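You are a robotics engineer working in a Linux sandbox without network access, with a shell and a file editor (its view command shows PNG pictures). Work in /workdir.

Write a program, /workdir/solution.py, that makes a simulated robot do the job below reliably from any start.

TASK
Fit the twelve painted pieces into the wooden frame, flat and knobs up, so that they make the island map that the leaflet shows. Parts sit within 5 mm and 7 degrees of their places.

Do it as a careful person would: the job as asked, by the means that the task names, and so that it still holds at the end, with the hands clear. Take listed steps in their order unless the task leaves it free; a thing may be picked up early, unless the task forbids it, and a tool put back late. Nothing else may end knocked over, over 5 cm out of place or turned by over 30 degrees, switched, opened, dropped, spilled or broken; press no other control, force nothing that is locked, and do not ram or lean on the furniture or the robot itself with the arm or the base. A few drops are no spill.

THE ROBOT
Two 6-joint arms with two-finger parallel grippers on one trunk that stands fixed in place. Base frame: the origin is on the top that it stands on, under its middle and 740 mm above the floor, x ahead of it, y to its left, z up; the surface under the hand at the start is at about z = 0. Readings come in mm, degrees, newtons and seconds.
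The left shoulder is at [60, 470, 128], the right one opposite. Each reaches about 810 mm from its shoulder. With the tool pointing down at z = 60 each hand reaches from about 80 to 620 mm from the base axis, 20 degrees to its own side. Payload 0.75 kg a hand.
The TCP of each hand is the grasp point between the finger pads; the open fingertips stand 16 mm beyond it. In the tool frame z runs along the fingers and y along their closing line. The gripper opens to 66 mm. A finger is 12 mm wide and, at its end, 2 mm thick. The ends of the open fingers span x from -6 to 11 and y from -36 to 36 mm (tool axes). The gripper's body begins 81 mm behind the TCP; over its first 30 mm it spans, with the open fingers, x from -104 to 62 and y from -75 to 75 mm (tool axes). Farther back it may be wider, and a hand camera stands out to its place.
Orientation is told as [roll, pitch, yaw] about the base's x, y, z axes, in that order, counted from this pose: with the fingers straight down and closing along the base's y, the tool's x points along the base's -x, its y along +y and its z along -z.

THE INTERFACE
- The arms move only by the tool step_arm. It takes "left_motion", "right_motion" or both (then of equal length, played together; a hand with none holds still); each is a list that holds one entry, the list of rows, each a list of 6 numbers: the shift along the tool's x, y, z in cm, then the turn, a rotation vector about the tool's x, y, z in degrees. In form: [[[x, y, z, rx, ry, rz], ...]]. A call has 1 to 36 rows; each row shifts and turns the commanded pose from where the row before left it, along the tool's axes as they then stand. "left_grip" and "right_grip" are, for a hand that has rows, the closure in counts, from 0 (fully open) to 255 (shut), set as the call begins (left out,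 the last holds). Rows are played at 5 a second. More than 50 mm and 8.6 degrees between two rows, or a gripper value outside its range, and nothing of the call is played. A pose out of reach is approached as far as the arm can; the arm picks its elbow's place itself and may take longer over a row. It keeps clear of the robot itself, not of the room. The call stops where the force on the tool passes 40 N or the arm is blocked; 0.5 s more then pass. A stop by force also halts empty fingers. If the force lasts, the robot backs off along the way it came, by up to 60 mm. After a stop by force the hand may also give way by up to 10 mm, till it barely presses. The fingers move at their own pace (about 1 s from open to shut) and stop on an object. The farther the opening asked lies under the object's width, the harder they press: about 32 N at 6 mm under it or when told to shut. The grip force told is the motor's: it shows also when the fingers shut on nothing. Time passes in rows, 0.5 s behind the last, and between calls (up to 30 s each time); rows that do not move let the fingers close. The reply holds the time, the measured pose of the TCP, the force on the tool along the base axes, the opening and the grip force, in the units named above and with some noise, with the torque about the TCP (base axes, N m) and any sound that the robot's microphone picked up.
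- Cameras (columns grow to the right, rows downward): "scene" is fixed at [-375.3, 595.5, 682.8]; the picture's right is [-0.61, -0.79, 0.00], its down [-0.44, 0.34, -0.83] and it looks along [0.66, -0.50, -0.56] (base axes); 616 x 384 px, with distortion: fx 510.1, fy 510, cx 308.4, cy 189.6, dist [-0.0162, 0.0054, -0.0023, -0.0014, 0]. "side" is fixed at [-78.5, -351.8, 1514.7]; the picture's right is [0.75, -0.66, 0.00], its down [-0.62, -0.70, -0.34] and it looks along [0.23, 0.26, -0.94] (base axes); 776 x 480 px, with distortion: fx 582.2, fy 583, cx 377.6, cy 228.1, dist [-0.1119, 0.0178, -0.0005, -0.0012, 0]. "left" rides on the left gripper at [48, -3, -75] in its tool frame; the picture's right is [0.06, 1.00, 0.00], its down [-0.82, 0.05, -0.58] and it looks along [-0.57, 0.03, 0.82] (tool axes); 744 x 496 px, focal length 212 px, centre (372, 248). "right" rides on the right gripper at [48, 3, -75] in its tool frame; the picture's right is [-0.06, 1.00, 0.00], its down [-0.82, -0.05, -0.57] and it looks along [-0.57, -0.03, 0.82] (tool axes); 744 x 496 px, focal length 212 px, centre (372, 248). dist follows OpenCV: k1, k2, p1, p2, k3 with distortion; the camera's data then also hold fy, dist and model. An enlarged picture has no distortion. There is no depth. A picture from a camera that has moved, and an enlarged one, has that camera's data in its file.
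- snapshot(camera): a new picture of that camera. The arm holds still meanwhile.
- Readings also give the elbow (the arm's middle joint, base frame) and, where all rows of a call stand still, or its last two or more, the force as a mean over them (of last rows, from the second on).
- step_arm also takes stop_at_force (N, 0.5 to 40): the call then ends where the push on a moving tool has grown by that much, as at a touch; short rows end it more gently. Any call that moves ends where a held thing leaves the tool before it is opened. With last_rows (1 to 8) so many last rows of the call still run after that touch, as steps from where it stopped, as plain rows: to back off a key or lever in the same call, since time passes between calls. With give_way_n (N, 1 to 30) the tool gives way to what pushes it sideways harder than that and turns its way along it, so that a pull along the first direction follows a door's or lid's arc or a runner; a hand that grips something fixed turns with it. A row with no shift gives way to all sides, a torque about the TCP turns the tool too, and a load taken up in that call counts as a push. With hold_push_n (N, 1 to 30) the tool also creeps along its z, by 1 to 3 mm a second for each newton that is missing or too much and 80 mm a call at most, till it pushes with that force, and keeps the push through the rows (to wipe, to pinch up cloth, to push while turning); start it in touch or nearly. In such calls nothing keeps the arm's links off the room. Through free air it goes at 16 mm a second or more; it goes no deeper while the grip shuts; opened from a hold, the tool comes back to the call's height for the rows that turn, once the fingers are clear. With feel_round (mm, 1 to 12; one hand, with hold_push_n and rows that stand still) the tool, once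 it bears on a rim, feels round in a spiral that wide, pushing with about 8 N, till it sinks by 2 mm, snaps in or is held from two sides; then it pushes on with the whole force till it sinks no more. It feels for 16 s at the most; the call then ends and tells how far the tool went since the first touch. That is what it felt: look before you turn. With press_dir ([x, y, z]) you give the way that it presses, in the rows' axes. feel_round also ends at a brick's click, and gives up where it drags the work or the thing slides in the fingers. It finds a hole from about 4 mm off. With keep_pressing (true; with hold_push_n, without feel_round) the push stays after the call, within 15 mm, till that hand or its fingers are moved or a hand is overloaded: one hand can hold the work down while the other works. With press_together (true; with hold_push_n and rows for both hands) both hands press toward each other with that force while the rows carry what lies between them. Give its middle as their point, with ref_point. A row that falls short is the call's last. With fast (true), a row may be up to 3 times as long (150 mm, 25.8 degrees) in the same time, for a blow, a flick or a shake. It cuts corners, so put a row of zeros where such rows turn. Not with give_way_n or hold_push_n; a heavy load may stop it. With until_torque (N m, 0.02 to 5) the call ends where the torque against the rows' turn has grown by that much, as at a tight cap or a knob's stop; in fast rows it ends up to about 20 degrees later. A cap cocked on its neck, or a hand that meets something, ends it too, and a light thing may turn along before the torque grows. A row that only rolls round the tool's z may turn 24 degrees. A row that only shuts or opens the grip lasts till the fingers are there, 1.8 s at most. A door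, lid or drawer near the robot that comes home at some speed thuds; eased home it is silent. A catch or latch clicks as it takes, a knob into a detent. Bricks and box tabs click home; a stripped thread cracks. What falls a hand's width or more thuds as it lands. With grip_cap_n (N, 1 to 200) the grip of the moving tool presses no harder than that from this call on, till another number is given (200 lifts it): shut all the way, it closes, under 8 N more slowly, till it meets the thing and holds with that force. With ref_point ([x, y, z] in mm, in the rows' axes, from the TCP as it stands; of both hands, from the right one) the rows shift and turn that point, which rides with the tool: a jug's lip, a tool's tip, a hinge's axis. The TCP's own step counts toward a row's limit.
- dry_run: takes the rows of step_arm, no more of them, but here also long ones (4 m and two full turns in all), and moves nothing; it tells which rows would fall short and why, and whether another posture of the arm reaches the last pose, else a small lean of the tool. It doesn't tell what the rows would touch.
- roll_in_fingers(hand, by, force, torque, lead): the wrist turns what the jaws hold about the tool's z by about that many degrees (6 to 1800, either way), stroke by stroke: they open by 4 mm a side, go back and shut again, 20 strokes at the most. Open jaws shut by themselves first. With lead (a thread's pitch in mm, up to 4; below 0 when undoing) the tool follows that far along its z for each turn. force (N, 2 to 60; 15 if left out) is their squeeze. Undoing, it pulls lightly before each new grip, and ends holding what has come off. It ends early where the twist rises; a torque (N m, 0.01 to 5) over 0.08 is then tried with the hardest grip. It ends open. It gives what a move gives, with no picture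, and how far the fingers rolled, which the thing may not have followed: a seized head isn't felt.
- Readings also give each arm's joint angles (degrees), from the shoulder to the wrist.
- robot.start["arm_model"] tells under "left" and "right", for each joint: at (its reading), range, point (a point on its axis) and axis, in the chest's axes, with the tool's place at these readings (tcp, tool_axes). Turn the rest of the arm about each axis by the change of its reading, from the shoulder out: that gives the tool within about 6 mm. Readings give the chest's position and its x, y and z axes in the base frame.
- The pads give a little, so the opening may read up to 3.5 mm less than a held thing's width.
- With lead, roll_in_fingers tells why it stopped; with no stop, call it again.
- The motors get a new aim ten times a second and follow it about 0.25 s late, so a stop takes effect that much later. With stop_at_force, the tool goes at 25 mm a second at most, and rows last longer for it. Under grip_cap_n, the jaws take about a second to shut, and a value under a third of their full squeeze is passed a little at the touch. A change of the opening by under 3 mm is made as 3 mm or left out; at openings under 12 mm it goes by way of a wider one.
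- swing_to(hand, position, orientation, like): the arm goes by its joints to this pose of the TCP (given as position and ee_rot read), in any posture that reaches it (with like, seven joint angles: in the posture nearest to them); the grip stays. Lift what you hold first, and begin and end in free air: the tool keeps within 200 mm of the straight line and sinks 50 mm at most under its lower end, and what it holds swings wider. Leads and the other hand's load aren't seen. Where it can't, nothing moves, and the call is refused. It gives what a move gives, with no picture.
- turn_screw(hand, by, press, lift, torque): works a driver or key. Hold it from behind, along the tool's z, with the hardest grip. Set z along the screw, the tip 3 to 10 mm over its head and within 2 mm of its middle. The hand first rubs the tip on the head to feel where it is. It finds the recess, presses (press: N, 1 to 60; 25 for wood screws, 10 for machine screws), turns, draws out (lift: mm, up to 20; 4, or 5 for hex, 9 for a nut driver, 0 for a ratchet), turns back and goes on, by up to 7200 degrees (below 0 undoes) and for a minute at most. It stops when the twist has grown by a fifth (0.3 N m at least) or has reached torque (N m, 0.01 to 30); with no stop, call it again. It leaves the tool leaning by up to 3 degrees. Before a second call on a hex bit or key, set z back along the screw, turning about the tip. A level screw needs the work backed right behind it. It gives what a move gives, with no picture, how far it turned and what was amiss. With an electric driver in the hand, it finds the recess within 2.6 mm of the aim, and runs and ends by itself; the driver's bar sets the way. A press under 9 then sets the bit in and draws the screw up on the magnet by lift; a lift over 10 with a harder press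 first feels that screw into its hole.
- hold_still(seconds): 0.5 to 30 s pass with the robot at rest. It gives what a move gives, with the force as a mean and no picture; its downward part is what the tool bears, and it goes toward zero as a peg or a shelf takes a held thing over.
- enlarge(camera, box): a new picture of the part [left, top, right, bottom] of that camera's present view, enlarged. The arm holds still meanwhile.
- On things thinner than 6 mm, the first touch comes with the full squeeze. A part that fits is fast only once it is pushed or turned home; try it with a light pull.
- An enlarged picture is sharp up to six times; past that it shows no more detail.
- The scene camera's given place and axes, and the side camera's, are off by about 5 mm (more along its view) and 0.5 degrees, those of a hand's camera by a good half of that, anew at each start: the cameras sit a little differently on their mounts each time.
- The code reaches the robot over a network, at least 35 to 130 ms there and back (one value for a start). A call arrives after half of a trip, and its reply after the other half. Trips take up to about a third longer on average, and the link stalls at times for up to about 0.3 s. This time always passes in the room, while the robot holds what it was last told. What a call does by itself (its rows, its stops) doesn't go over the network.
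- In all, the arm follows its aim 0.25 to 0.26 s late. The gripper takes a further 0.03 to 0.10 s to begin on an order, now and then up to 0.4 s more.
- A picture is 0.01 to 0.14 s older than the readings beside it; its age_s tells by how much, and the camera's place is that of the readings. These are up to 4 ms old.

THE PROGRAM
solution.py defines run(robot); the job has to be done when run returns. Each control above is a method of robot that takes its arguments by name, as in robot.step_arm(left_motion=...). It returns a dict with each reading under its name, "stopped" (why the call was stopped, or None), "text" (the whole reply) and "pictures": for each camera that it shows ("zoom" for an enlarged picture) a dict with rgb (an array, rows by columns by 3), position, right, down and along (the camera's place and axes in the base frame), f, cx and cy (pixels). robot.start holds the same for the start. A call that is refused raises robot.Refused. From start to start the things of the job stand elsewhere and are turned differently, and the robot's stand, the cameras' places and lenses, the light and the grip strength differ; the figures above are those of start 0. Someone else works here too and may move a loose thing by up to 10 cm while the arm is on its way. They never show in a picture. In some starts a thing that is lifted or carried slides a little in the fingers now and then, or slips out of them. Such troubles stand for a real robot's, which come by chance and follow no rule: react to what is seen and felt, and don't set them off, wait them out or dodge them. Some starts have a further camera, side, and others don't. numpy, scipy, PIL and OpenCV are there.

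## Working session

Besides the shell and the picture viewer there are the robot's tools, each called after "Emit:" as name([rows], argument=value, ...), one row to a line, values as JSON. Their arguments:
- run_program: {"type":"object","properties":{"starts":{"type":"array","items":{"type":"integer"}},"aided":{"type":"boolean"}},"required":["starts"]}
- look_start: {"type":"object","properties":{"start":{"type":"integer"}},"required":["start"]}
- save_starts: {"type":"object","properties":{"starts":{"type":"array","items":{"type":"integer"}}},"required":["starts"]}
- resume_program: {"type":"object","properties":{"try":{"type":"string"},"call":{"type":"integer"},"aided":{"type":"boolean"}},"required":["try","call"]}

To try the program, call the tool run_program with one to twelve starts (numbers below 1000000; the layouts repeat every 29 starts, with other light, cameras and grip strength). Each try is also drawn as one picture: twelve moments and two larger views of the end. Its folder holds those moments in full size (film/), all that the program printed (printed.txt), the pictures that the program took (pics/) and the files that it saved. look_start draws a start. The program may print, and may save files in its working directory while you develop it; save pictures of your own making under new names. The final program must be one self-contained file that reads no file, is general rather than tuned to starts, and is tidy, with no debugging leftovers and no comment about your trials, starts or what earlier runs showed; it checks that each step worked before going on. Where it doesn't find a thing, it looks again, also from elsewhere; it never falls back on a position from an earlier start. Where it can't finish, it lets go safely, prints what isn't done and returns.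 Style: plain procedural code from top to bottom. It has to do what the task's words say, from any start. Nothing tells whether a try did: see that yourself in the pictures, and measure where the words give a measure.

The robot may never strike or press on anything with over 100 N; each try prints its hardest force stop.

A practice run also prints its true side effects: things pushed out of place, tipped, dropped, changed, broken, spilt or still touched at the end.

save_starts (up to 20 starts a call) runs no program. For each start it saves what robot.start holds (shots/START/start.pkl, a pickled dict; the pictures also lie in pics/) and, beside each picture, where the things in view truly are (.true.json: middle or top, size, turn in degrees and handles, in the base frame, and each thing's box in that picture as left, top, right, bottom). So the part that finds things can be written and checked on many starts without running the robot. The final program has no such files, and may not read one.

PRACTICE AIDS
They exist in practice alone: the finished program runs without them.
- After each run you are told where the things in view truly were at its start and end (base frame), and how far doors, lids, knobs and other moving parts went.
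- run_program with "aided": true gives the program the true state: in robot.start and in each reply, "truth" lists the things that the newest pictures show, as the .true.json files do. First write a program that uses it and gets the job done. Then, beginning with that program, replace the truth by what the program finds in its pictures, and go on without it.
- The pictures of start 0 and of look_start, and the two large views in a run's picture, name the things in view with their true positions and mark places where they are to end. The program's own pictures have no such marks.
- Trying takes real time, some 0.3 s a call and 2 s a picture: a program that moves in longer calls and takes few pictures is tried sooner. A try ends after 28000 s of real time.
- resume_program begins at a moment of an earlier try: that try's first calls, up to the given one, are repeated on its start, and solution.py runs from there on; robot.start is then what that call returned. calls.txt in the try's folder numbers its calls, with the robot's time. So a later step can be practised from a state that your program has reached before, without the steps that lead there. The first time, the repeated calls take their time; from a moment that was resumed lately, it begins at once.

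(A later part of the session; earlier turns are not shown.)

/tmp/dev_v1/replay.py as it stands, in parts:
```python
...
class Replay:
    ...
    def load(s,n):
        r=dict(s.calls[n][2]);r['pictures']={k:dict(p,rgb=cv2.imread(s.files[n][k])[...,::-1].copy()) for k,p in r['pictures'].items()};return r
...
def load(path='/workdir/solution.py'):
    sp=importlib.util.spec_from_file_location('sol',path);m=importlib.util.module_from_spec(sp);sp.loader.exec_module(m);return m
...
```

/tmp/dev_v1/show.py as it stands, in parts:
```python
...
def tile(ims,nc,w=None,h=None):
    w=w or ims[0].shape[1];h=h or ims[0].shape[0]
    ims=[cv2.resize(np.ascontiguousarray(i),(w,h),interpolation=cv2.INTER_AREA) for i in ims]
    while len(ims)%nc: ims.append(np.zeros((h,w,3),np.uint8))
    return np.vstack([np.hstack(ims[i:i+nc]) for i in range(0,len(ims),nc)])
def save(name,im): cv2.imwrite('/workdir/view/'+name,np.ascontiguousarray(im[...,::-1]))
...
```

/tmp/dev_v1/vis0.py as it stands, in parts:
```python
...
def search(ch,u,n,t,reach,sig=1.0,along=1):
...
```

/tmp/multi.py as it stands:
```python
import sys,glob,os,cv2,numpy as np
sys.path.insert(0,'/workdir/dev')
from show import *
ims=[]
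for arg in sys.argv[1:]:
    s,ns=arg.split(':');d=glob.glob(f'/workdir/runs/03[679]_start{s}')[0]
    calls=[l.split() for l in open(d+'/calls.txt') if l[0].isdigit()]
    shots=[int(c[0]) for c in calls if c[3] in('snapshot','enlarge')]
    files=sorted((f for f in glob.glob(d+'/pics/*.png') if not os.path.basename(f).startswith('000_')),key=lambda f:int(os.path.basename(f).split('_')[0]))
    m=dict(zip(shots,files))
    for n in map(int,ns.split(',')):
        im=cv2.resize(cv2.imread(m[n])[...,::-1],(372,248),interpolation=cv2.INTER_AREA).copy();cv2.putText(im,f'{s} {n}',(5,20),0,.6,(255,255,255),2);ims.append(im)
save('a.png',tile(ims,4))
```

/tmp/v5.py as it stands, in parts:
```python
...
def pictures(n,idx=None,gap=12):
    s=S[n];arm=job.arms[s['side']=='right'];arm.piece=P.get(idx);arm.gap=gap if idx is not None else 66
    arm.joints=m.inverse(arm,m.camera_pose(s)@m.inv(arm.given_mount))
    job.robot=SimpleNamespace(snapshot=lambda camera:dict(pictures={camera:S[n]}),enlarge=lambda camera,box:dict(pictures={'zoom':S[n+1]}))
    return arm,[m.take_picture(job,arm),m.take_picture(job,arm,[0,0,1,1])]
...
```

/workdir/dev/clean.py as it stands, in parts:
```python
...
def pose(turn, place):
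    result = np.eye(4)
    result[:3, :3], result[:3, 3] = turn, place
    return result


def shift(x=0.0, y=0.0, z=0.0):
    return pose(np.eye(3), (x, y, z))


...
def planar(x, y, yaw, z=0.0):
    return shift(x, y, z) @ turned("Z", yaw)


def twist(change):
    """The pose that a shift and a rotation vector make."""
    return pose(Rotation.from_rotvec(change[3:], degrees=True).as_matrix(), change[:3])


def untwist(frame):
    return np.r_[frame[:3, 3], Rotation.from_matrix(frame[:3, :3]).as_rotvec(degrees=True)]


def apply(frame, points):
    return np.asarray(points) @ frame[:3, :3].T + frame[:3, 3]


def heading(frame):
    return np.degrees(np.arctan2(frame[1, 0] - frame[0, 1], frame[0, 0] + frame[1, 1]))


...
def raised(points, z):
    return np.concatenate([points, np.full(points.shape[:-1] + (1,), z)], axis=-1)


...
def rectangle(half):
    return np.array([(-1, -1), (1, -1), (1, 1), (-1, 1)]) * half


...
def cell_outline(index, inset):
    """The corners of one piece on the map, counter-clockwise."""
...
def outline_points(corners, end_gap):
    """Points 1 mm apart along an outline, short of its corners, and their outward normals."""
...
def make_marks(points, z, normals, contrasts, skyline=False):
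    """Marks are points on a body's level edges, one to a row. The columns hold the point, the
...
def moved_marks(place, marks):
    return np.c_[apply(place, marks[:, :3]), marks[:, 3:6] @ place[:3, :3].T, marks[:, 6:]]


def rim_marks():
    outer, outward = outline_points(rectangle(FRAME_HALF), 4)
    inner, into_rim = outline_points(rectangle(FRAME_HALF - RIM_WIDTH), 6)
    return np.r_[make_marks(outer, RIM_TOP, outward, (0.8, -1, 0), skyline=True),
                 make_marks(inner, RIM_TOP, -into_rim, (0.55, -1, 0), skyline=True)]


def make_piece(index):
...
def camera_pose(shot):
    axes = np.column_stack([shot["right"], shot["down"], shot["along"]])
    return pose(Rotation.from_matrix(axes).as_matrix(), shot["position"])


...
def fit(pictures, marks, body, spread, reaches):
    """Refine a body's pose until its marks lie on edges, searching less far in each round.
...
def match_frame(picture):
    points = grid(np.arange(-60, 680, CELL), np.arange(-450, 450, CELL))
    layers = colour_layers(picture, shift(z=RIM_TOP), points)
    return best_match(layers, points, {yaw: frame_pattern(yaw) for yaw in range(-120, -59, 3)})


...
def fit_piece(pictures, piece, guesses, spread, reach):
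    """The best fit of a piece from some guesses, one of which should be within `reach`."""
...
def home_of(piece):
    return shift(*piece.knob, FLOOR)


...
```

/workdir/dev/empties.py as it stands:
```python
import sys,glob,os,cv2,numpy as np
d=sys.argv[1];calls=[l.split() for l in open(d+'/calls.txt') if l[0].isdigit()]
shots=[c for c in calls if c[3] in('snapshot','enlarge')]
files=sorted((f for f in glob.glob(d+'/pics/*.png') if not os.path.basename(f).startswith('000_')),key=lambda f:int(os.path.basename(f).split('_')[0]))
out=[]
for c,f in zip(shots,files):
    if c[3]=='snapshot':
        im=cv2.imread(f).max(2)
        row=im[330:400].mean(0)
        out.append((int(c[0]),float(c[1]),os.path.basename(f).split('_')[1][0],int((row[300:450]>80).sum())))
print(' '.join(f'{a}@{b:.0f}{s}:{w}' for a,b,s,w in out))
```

View /workdir/runs/040_start2037/film.png

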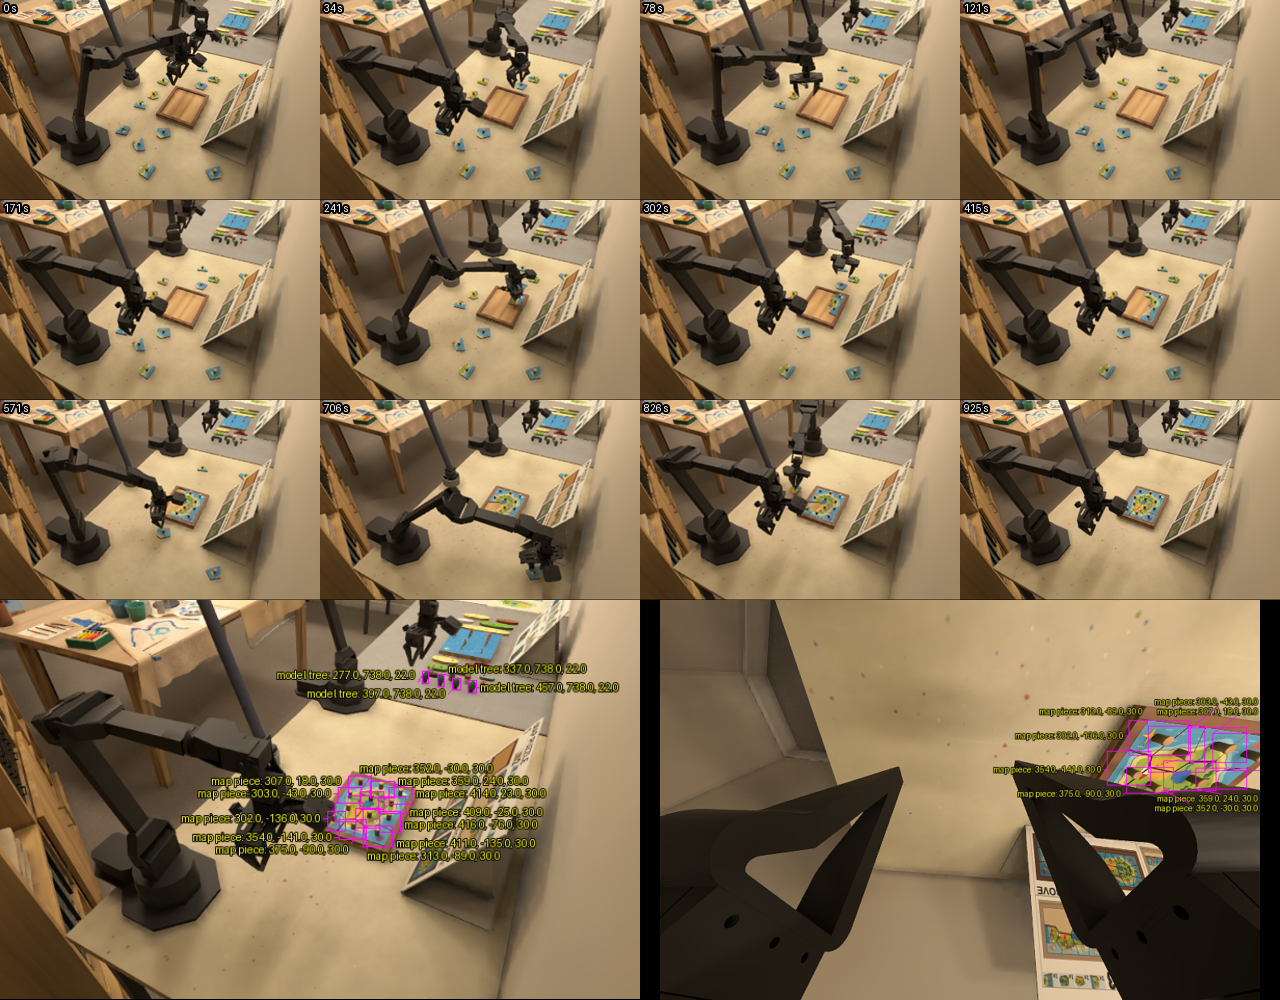

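```bash
cd /workdir && cat > dev/framemove.py <<'EOF'
"""How far the frame moved in a try, from the fixed camera's first and last pictures."""
import sys,json,glob,cv2,numpy as np
sys.dont_write_bytecode=True
sys.path.insert(0,'/workdir/dev')
from replay import load
from types import SimpleNamespace
m=load('/workdir/dev/clean.py')
def moved(d,xy):
    c=json.load(open(d+'/pics/000_scene.json'));fs=sorted(glob.glob(d+'/film/*.png'))
    K=np.array([[c['f'],0,c['cx']-.5],[0,c['fy'],c['cy']-.5],[0,0,1]]);K2=K.copy();K2[1,1]=c['f']
    o,n=m.outline_points(m.rectangle(m.FRAME_HALF),6);marks=m.make_marks(o,m.RIM_TOP,n,(0.2,-1,-.3))
    marks=np.r_[marks,m.make_marks(o,0,n,(0.2,-1,-.3))];T=m.planar(*xy,-90)
    eye=m.apply(m.inv(T),c['position']);front=((eye-marks[:,:3])*marks[:,3:6]).sum(1)>0
    marks=marks[front==(marks[:,2]==0)];out=[]
    for k,f in enumerate((fs[0],fs[-1])):
        im=cv2.undistort(cv2.imread(f)[...,::-1],K,np.array(c['dist']),None,K2).astype(np.float32)/200
        p=SimpleNamespace(rgb=im,camera=m.camera_pose(c),focal=c['f'],centre=K[:2,2])
        if k==0: T=m.fit([p],marks,T,np.array([20,20,20,1,1,2]),(20,12,6,4)).pose
        out.append(m.fit([p],marks,T,np.array([5,5,.01,.01,.01,3]),(6,4,3,3)).pose)
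    return m.inv(out[0])@out[1]
if __name__=='__main__':
    mid=np.array([(lambda c:(c.min(0)+c.max(0))/2)(m.cell_outline(i,m.WOOD_INSET)) for i in range(12)])
    for k,f,s in ((2037,(357,-60),"414,23 409,-25 416,-76 411,-135 359,24 352,-30 375,-90 354,-141 307,18 303,-43 313,-89 302,-136"),
                  (2040,(357,-10),"413,72 408,23 414,-28 409,-88 358,73 351,18 374,-42 352,-91 306,67 302,5 312,-41 300,-86"),
                  (2044,(357,-10),"413,71 408,21 414,-30 408,-89 357,73 351,16 373,-44 351,-91 305,66 301,5 311,-39 299,-87")):
        M=moved(f'runs/040_start{k}',f);p=m.raised(np.array([list(map(float,t.split(','))) for t in s.split()]),0)
        q=m.apply(m.inv(m.planar(*f,-90)@M),p)[:,:2]
        print(k,'frame moved',m.untwist(M)[[0,1,5]].round(2),'errors in frame',np.linalg.norm(q-mid,axis=1).round(1))
EOF
python3 dev/framemove.py; grep -A12 "=== plan 11" runs/03[3-8]*/verbose.txt >/dev/null; for f in runs/03[0-8]*/verbose.txt; do awk -v f=$f '/=== plan/{p=$5; g=$6 $7 $8} / settle .* 0.35 /{if(p==11||p==4||p==5)print p,g,$4,$5,$7,$8,$9,$10,$11,$12,$13,$14,$15}' $f; done | sort -n | cut -c1-110
```

```text
2037 frame moved [-1.14 -2.25  0.41] errors in frame [5.3 5.2 6.4 5.6 5.7 5.5 6.4 5.7 4.4 4.3 4.2 4.2]
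2040 frame moved [-2.41  0.84  0.09] errors in frame [0.9 0.7 0.7 2.6 1.7 1.4 2.1 2.3 1.1 1.9 2.6 2.6]
2044 frame moved [-0.96  0.14 -0.13] errors in frame [1.  1.4 1.4 2.  0.4 2.2 2.2 1.2 1.3 0.9 0.7 2.4]
4 left(110,0) True 1 [ 0.16 0.3 0. -0.47 -0.18 -0.1 ] 1.71
4 left(130,0) False 6 [ 0.42 0.13 0. -0.63 -0.31 0.06] 0.59 
4 left(160,0) True 3 [-0.03 -0.15 0. -0.01 0.09 -0.07] -1.14  
4 left(170,-12) False 6 [ 0.32 0.21 0. 0.16 0.16 -0.11] -0.33 
4 left(170,0) False 6 [ 0.1 0.53 0. -0.5 -0.25 0.05] -0.19 
4 left(170,0) True 2 [ 0.11 0.25 0. -0.59 -0.56 0.07] 3.89 
4 left(170,0) True 2 [-0.05 0.19 0. -0.16 0.07 0.1 ] -0.24 
4 left(170,0) True 2 [-0.17 0.08 0. 0.26 -0.51 0.24] -1.18  
4 left(170,0) True 4 [-0.11 -0.11 0. 0.35 -0.41 -0.35] 2.14  
4 left(170,0) True 5 [ 0.09 0.21 0. 0.24 -0.02 0.14] -1.1 
4 left(170,0) True 5 [ 0.28 0.09 0. 0.06 0.13 -0.04] -0.7 
4 right(-170,24) True 5 [0.02 0.31 0. 0.71 0.52 0.1 ] 1.1 
4 right(130,12) False 6 [-0.37 0.26 0. 0.19 -0.07 -0.08] 2.74  
4 right(130,12) False 6 [-0.64 0.31 0. -0.05 -0.39 -0.05] 0.22  
4 right(140,12) True 1 [ 0.12 0.24 0. 0.51 -0.45 0.08] 0.2 
4 right(140,24) True 2 [-0.01 0.09 0. -0.08 0.07 0.06] 0.67  
4 right(160,12) False 6 [-0.35 -0.43 0. 0.4 0.19 -0.02] 2.73  
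4 right(160,12) True 6 [ 0.04 0.23 0. 0.02 0.12 -0. ] 1.2
4 right(160,24) False 6 [-0.27 0.63 0. 0.76 0.09 0.08] 0.77  
4 right(170,12) False 6 [-0.13 -0.92 0. -0.13 -0.08 0.11] 2.42  
4 right(170,12) True 1 [ 0.16 -0.11 0. -0.01 -0.12 -0.08] 1.15 
4 right(170,12) True 1 [ 0.6 0.35 0. 0.09 -0.12 -0.17] 0.54 
4 right(170,12) True 4 [ 0.23 0.06 0. 0.35 -0.02 0.13] 0.38 
4 right(180,12) False 6 [ 0.8 -0.89 0. 0.21 -0.18 0.02] 3.39 
4 right(180,24) True 2 [-0.25 0.22 0. -0.37 0.35 -0.2 ] 1.03 
4 right(180,24) True 6 [-0.15 0.29 0. 0.22 -0.03 0.09] 2.21  
5 left(-130,-12) False 6 [ 0.4 0.25 0. 0.23 -0.22 -0.03] 1.08 
5 left(-130,-12) False 6 [ 0.59 0.35 0. 0.03 -0.03 -0.11] 1.68 
5 left(10,24) True 2 [ 0.05 0.08 0. -0.13 -0.31 0.1 ] -0.7
5 left(110,-12) False 6 [ 0.52 0.38 0. -0.68 -0.39 -0.04] 0.47 
5 left(110,0) False 6 [ 0.72 1.58 0. 0.24 0.21 -0.03] 1.58 
5 left(170,-12) False 6 [ 0.57 0.04 0. 0.05 -0.13 -0.17] 0.53 
5 left(170,-12) False 6 [-0. -0.51 0. -0.14 -0.03 -0.28] -0.5  
5 left(170,-12) True 3 [-0.19 -0.2 0. 0.35 -0.72 -0.12] -0.79  
5 left(180,-12) False 6 [ 0.39 0.74 0. -0.02 -0.41 -0.16] 1.66 
5 left(180,-12) False 6 [ 0.51 0.73 0. 0.08 -0.44 -0.11] -0.78 
5 left(180,-12) False 6 [ 0.55 -0.02 0. -0.41 -0.63 -0.04] 1.58 
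5 left(180,-12) False 6 [ 0.61 1. 0. -0.02 -0.23 0.1 ] 2.6
5 left(180,-12) False 6 [ 0.81 0.5 0. -0.17 -0.04 0.2 ] 0.25
5 left(180,-12) True 4 [ 0.01 0.19 0. 0.07 0.35 -0.33] -0.77 
5 left(40,12) False 6 [ 0.37 1.37 0. 0.09 -0.04 0.17] -1.69 
5 left(40,12) False 6 [ 0.46 -0.09 0. -0.15 0.16 -0.13] 0.93 
5 left(50,24) False 6 [ 0.61 0.24 0. -0.38 -0.44 -0.09] 0.67 
5 left(50,24) False 6 [ 0.65 0.65 0. 0.34 -0.24 -0.11] 0.8 
5 left(60,0) False 6 [ 0.56 -0.4 0. -0.62 -0.3 -0.14] -1.15 
5 right(-160,0) True 3 [ 0.08 0.15 0. -0.27 0.08 0.1 ] -1.91
5 right(-170,0) False 6 [ 1.38 -0.94 0. -0.04 -0.1 0.05] 1.23 
5 right(150,0) False 6 [ 1.36 0.06 0. 0.27 -0.75 0.12] -0.12 
5 right(160,12) False 6 [ 0.68 0.21 0. -0.31 0.22 -0.17] -2.1 
5 right(160,12) True 3 [-0.12 0.27 0. -0.19 -0.01 0.07] -0.48  
5 right(170,12) False 6 [ 0.67 -0.52 0. 0.34 -0.3 -0.11] 1.88 
11 right(-110,-12) True 1 [ 0.07 -0.03 0. 0.57 -0.28 -0.11] -0.81 
11 right(-110,-12) True 1 [-0.08 -0.34 0. -0.04 0.01 0.04] 0.07  
11 right(-110,0) True 2 [-0.06 0.01 0. 0.22 0.1 0.15] 0.56  
11 right(-120,0) True 1 [-0.14 0.16 0. -0.03 -0.13 -0.27] -1.22  
11 right(-130,0) True 3 [-0.02 0.06 0. 0.18 0.04 -0.18] 0.54  
11 right(-150,0) True 3 [ 0.19 -0.02 0. -0.09 0.22 0.05] -0.36 
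11 right(-70,0) True 2 [-0.22 0.07 0. -0.08 -0.05 -0.02] -0.69  
11 right(-70,0) True 3 [-0.01 -0.28 0. 0.14 -0.04 -0.07] 0.07  
11 right(-70,12) True 2 [-0.31 -0.01 0. -0.02 0.38 -0.05] -0.36  
11 right(-80,0) True 1 [-0.02 -0.14 0. 0.15 0.15 0.15] 0.26  
11 right(-80,0) True 1 [-0.25 0.14 0. -0.06 -0.12 0.22] 0.21  
11 right(-80,0) True 2 [-0.11 -0.07 0. -0.19 -0.07 -0.12] 0.05  
11 right(-90,0) True 1 [ 0.16 0.23 0. 0.6 -0.48 0.12] -1.15 
11 right(-90,0) True 1 [-0.02 0.19 0. -0.19 0.1 -0. ] -1.28 
11 right(-90,0) True 1 [0.04 0.33 0. 0.2 0.05 0.05] -0.45  
11 right(-90,0) True 1 [0.14 0.2 0. 0.05 0.16 0.17] 1.18  
11 right(-90,0) True 3 [-0.05 0.04 0. 0.55 -0.25 -0.2 ] 1.72 
11 right(-90,0) True 5 [-0.21 0.25 0. 0.01 0.02 -0.01] 0.98  
11 right(20,0) False 6 [ 0.26 -0.48 0. 0.11 0.07 -0. ] -0.17
11 right(20,0) False 6 [ 0.54 1.13 0. 0.19 -0.02 0.02] -0.17 
11 right(40,0) True 1 [-0.08 0. 0. 0.07 -0.07 0.09] -0.11  
11 right(40,0) True 1 [-0.34 -0.08 0. 0.35 -0.19 0.39] 1.05  
11 right(80,0) True 4 [ 0.09 -0.09 0. 0.57 -0.41 -0.27] -0.15 
```

```bash
cd /workdir && cat > /tmp/e37.py <<'EOF'
import sys;sys.path.insert(0,'/workdir/dev')
from ghost import *
from show import *
m=load('/workdir/dev/clean.py');d='runs/040_start2037'
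calls=[l.split() for l in open(d+'/calls.txt') if l[0].isdigit()]
shots=[c for c in calls if c[3] in('snapshot','enlarge')]
files=sorted((f for f in glob.glob(d+'/pics/*.png') if not os.path.basename(f).startswith('000_')),key=lambda f:int(os.path.basename(f).split('_')[0]))
def pic(f,tint=None):
    s=json.load(open(f[:-4]+'.json'));im=cv2.imread(f)[...,::-1].astype(np.float32)
    return SimpleNamespace(raw=im,rgb=(im/tint).astype(np.float32),camera=m.camera_pose(s),focal=s['f'],centre=np.array([s['cx'],s['cy']])-.5)
P={i:m.make_piece(i) for i in range(12)};last=files[-24:];ims=[]
order=[i for sign in(1,-1) for i in m.ORDER if P[i].knob[0]*sign<0]
for k,i in enumerate(order):
    f,z=last[2*k:2*k+2];tint=np.median(cv2.imread(f)[20:200,10:120,::-1].reshape(-1,3),0) if k<6 else np.median(cv2.imread(f)[20:200,-120:-10,::-1].reshape(-1,3),0)
    pics=[pic(f,tint),pic(z,tint)];pics[0].rgb[225:]=np.nan
    if k%6==0: rim=m.fit(pics[:1],m.rim_marks(),m.match_frame(pics[0])[1],np.array([30,30,20,5,5,5]),(14,9,5,2.5,1.2,1.2));print('rim',rim.count,round(rim.share,2));ims.append(pics[0].raw.astype(np.uint8))
    r=m.fit_piece(pics[1:],P[i],[rim.pose@m.home_of(P[i])],np.array([4,4,.3,.2,.2,6]),4);T=m.inv(rim.pose)@r.pose
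    print(i,(T[:2,3]-P[i].knob).round(1),'dist',np.linalg.norm(T[:2,3]-P[i].knob).round(1),'turn',m.heading(T).round(1),r.count,round(r.share,2))
save('a.png',tile(ims,2))
EOF
python3 /tmp/e37.py
```

```text
rim 315 0.9
0 [ 0.6 -2. ] dist 2.1 turn -3.8 66 0.39
1 [2.5 1.4] dist 2.9 turn 0.8 16 0.1
4 [ 0.6 -4.9] dist 4.9 turn 0.2 83 0.47
5 [ 2.5 -0.4] dist 2.5 turn -5.9 42 0.26
8 [0.5 2.3] dist 2.3 turn 0.1 48 0.25
9 [ 1.1 -0.2] dist 1.1 turn -0.5 34 0.26
rim 0 0.0
2 [0. 0.] dist 0.0 turn -0.0 0 0.0
3 [-0.  0.] dist 0.0 turn -0.0 0 0.0
6 [0. 0.] dist 0.0 turn -0.0 0 0.0
7 [ 0. -0.] dist 0.0 turn -0.0 0 0.0
11 [0. 0.] dist 0.0 turn -0.0 0 0.0
10 [0. 0.] dist 0.0 turn -0.0 0 0.0
```

View /workdir/view/a.png

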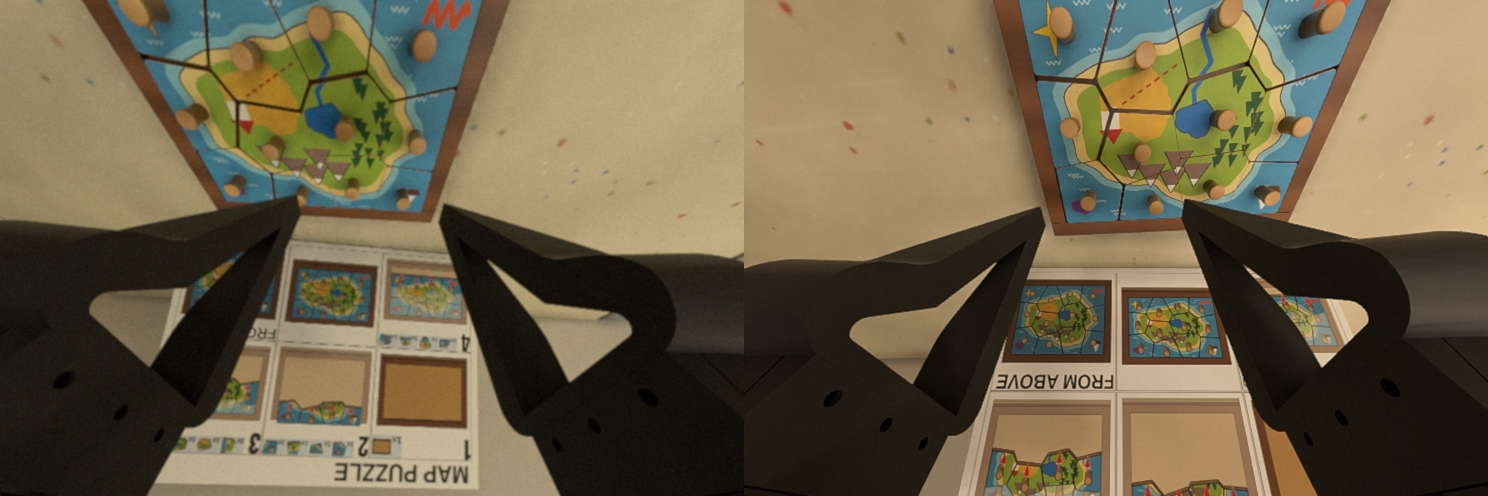

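```bash
cd /workdir && python3 - <<'EOF'
import glob,re,numpy as np
for f in sorted(glob.glob('/workdir/runs/03[0-8]*/verbose.txt')):
    L=open(f).read().split('\n')
    for j,l in enumerate(L):
        k=re.search(r'lies_home (\d+) \w+ \[(.*?)\] packed \[(.*)\]',l)
        if '=== plan' in l: first=True;pl=l
        if k and first:
            first=False;r=np.array(k.group(2).split(),float)[:2]-np.array(k.group(3).split(),float)
            if np.linalg.norm(r)>2.9:
                print(f.split('/')[3],pl);
                for x in L[j-8:j+1]:
                    if re.search('piece in|settle|sink|lies_home',x): print('     ',x[:130])
EOF
```

```text
030_start100 [488 410s] === plan 4 left (170, 0) bend 64 None
      [520 434s] piece in tray [-0.62 -6.4   3.08  0.15  0.59]
      [525 437s] settle True 5 0.35 [ 0.28  0.09  0.    0.06  0.13 -0.04] -0.7
      [528 439s] sink 3 0.76 [-1.4, 0.4, 1.4]
      [534 442s] lies_home 4 True [-1.07 -3.11 -0.06 -0.05  0.35] packed [-0.9  1.4]
030_start100 [778 621s] === plan 9 left (-110, -12) bend 67 None
      [818 650s] piece in tray [4.49 1.65 3.62 0.26 1.12]
      [824 653s] settle False 6 0.35 [ 0.04  0.54  0.    0.13  0.41 -0.37] -0.09
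      [825 654s] sink 1 0.8 [-1.5, 5.2, 1.4]
      [831 657s] lies_home 9 True [ 3.16 -0.1  -0.27  0.48  1.08] packed [ 0.3 -0.9]
030_start100 [834 660s] === plan 11 right (20, 0) bend 81 None
      [877 690s] piece in tray [-1.29  0.19  1.83 -0.22  0.95]
      [883 694s] settle False 6 0.35 [ 0.54  1.13  0.    0.19 -0.02  0.02] -0.17
      [887 697s] sink 4 0.52 [0.7, -0.5, 3.0]
      [893 700s] lies_home 11 True [-1.68  0.56  0.04 -0.08  0.8 ] packed [ 0.9 -0.9]
030_start101 [440 377s] === plan 4 left (170, 0) bend 64 None
      [477 403s] piece in tray [ 0.92 -4.91  3.16 -0.09  0.89]
      [482 406s] settle True 5 0.35 [ 0.09  0.21  0.    0.24 -0.02  0.14] -1.1
      [486 409s] sink 4 0.81 [-2.6, 3.6, 3.5]
      [492 412s] lies_home 4 True [ 0.02 -2.02  0.21 -0.06  0.74] packed [-0.9  1.4]
030_start101 [756 592s] === plan 9 left (-110, -12) bend 67 None
      [788 619s] piece in tray [4.14 1.59 4.1  0.06 1.04]
      [794 623s] settle True 6 0.35 [-0.01 -0.34  0.    0.08  0.14 -0.04] 0.04
      [798 625s] sink 4 0.95 [-1.5, 3.0, 3.6]
      [804 628s] lies_home 9 True [ 3.19 -0.54  0.01  0.2   0.83] packed [ 0.3 -0.9]
030_start101 [873 669s] === plan 11 right (-150, 0) bend 79 None
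      [906 695s] piece in tray [-4.61  1.46  3.01 -0.41  0.48]
      [909 697s] settle True 3 0.35 [ 0.19 -0.02  0.   -0.09  0.22  0.05] -0.36
      [913 700s] sink 4 0.74 [-1.8, -4.5, 3.3]
      [919 703s] lies_home 11 True [-3.35 -0.47  0.31  0.21  0.45] packed [ 0.9 -0.9]
030_start102 [376 321s] === plan 4 right (160, 24) bend 68 None
      [412 344s] piece in tray [ 2.55 -5.63  2.39 -0.37  0.75]
      [418 348s] settle False 6 0.35 [-0.27  0.63  0.    0.76  0.09  0.08] 0.77
      [422 350s] sink 4 0.97 [1.3, 2.0, 1.5]
      [428 353s] lies_home 4 True [ 0.03 -2.39  0.28  0.08  0.31] packed [-0.9  1.4]
030_start102 [770 582s] === plan 11 right (20, 0) bend 92 None
      [803 606s] piece in tray [-2.21 -0.22  2.56 -0.23  0.7 ]
      [809 609s] settle False 6 0.35 [ 0.26 -0.48  0.    0.11  0.07 -0.  ] -0.17
      [810 610s] sink 1 0.51 [-3.2, -3.3, 3.0]
      [816 613s] lies_home 11 True [-3.07 -0.92  0.09 -0.01  0.66] packed [ 0.9 -0.9]
031_start103 [428 327s] === plan 4 right (160, 12) bend 61 None
      [462 351s] piece in tray [ 1.84 -6.17  4.05  0.22  0.32]
      [468 355s] settle True 6 0.35 [ 0.04  0.23  0.    0.02  0.12 -0.  ] 1.2
      [472 358s] sink 4 0.97 [0.8, -0.2, 4.0]
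      [478 361s] lies_home 4 True [-0.77 -1.9   0.2   0.06  0.54] packed [-0.9  1.4]
031_start103 [1100 788s] === plan 11 right (40, 0) bend 98 None
      [1131 809s] piece in tray [-3.92 -0.07  3.56  0.12  0.38]
      [1132 810s] settle True 1 0.35 [-0.08  0.    0.    0.07 -0.07  0.09] -0.11
      [1134 811s] sink 2 0.51 [-2.3, -5.5, 4.0]
      [1140 814s] lies_home 11 True [-2.48 -0.9   0.03 -0.22  0.55] packed [ 0.9 -0.9]
031_start104 [490 347s] === plan 4 left (160, 0) bend 74 None
      [522 371s] piece in tray [-0.49 -5.37  3.47 -0.34  0.6 ]
      [525 373s] settle True 3 0.35 [-0.03 -0.15  0.   -0.01  0.09 -0.07] -1.14
      [527 374s] sink 2 0.66 [-3.0, 4.3, 1.8]
      [533 377s] lies_home 4 True [-0.94 -2.84 -0.04  0.18  0.22] packed [-0.9  1.4]
034_start1013 [548 505s] === plan 5 right (150, 0) bend 65 None
      [583 527s] piece in tray [-0.04 -1.96  3.47  0.28  0.4 ]
      [589 531s] settle False 6 0.35 [ 1.36  0.06  0.    0.27 -0.75  0.12] -0.12
      [591 532s] sink 2 0.6 [-3.3, -4.4, 1.0]
      [597 536s] lies_home 5 True [-2.39 -3.09 -0.47 -0.19  1.1 ] packed [0.1 1.9]
034_start1020 [467 435s] === plan 5 left (110, 0) bend 67 None
      [505 464s] piece in tray [-0.98 -1.07  0.58  0.13  0.85]
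      [511 468s] settle False 6 0.35 [ 0.72  1.58  0.    0.24  0.21 -0.03] 1.58
      [515 471s] sink 4 0.77 [-0.6, 0.5, 4.8]
      [521 474s] lies_home 5 True [3.01 1.71 0.17 0.08 0.12] packed [0.1 1.9]
034_start1021 [185 254s] === plan 0 left (80, 12) bend 66 None
      [216 276s] piece in tray [ 0.55 -2.94  3.7   0.13  0.99]
      [222 279s] settle False 6 0.35 [ 0.25  2.01  0.    0.14 -0.21  0.01] 0.8
      [223 280s] sink 1 0.52 [-4.7, 6.6, 1.7]
      [229 283s] lies_home 0 True [ 2.09  0.93 -0.14 -0.12  0.24] packed [-0.9  0.9]
```

```bash
cd /workdir && cat > /tmp/e37b.py <<'EOF'
exec(open('/tmp/e37.py').read().split("order=")[0])
true=np.array([list(map(float,t.split(','))) for t in "414,23 409,-25 416,-76 411,-135 359,24 352,-30 375,-90 354,-141 307,18 303,-43 313,-89 302,-136".split()])
mid=np.array([(lambda c:(c.min(0)+c.max(0))/2)(m.cell_outline(i,m.WOOD_INSET)) for i in range(12)])
F0=m.planar(357,-60,-90)
seats=[m.inv(F0)@m.planar(*true[i],-89.3,16)@m.shift(*(P[i].knob-mid[i])) for i in range(12)]
marks=np.concatenate([m.moved_marks(s,P[i].edge_marks) for i,s in enumerate(seats)])
rng=np.random.default_rng(0)
for k in (0,6):
    f=last[2*k];im=cv2.imread(f)[...,::-1];tint=np.median(np.r_[im[60:200,10:90].reshape(-1,3),im[60:200,-60:-10].reshape(-1,3)],0)
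    p=pic(f,tint);p.rgb[:,:][np.nan_to_num(p.rgb).mean(-1)<.15]=np.nan;p.rgb[238:]=np.nan
    both=np.r_[marks,m.rim_marks()]
    best=max((m.fit([p],both,F0@m.twist(rng.normal(size=6)*(10,10,6,2,2,2)),np.array([30,30,20,5,5,5]),(14,9,5,2.5,1.5)) for _ in range(60)),key=lambda r:r.count)
    cam=m.fit([p],marks,best.pose,np.array([3,3,3,1,1,1]),(2,1.5,1.2))
    rim=m.fit([p],m.rim_marks(),cam.pose,np.array([5,5,.01,.01,.01,3]),(5,3,2,1.2));M=m.inv(cam.pose)@rim.pose
    q=m.apply(m.inv(F0@M),m.raised(true,0))[:,:2]
    print('pieces',cam.count,round(cam.share,2),'rim',rim.count,round(rim.share,2),'frame moved',m.untwist(M)[[0,1,5]],'errors',np.linalg.norm(q-mid,axis=1).round(1))
EOF
python3 /tmp/e37b.py; sed -i 's/03\[679\]_start/0[34][0679]_start/' /tmp/multi.py; python3 dev/empties.py runs/040_start2037 | tr ' ' '\n' | awk -F'[@a-z]' '$2>700 && $2<800' | tr '\n' ' '; python3 /tmp/multi.py 2039:747,755 2014:164,174 2>&1 | tail -1; python3 dev/empties.py runs/03[67]_start2014 | tr ' ' '\n' | sed -n 28,42p | tr '\n' ' '
```

```text
pieces 740 0.45 rim 340 0.61 frame moved [-1.19  0.72  0.68] errors [2.7 2.8 3.8 2.4 3.1 3.1 3.6 2.4 2.3 2.2 1.5 1.1]
pieces 778 0.51 rim 307 0.7 frame moved [-1.14  2.1   0.68] errors [1.5 2.2 3.1 1.4 1.9 2.4 2.7 1.1 1.7 2.  1.3 1. ]
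767@702r:150 779@711r:70 784@717r:66 788@720r:72 796@726r:72 802@730r:74 816@741r:150 823@750l:126 830@758r:150 836@762r:150 848@771r:76 853@773r:74 857@776r:76 865@782r:76 872@786r:78 886@798r:150 KeyError: 164
155@184r:75 160@189r:74 174@207l:26 184@215l:0 189@220l:77 193@222l:76 200@226l:78 206@230l:73 221@242l:150 227@249l:150 238@258l:31 243@263l:126 248@268l:150 253@273l:150 259@284l:150 
```

```bash
cd /workdir && python3 /tmp/multi.py 2039:747,755 2014:227,238 2037:802,803,816,817
```

```text
(no output)
```

View /workdir/view/a.png

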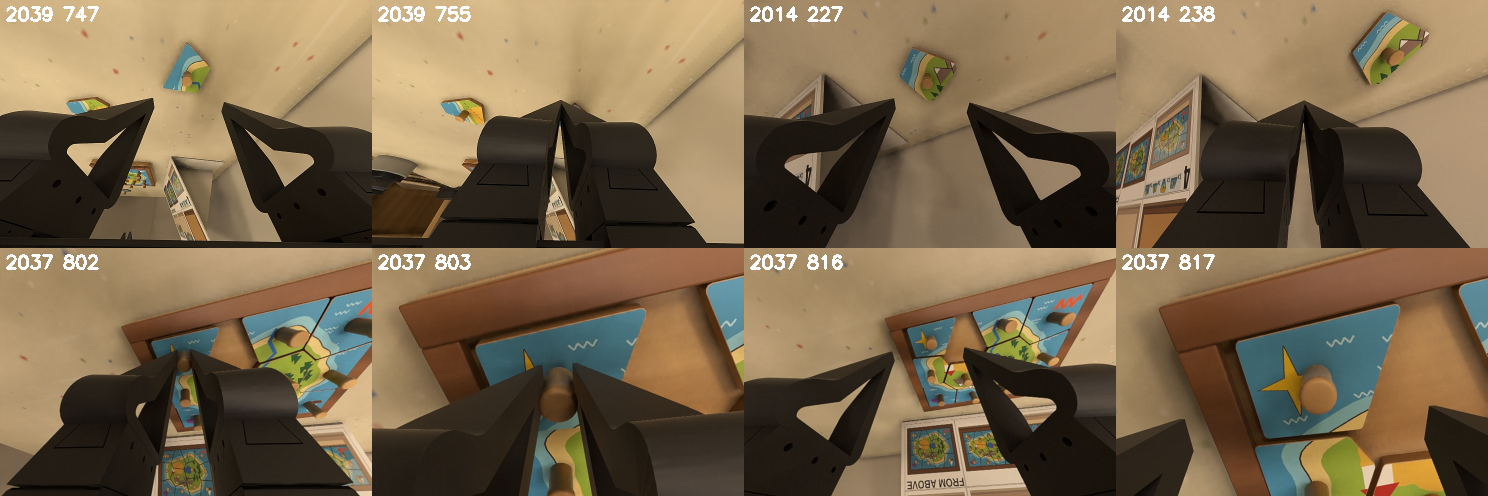

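```bash
cd /workdir && md5sum solution.py dev/cand_v3.py && wc -l solution.py && awk 'length>100' solution.py | wc -l && grep -n "open(\|pickle\|truth\|import " solution.py | head -20 && ls && ls runs | tail -3
```

```text
54b918e580c29126bc9209c86ed4af69  solution.py
54b918e580c29126bc9209c86ed4af69  dev/cand_v3.py
1546 solution.py
0
11:from itertools import islice, product
12:from types import SimpleNamespace
14:import cv2
15:import numpy as np
16:from numpy.linalg import inv, norm
17:from scipy.ndimage import gaussian_filter1d
18:from scipy.optimize import least_squares
19:from scipy.spatial.transform import Rotation
dev
pics
runs
shots
solution.py
start0
view
040_start2046
040_start2047
040_start2051
```

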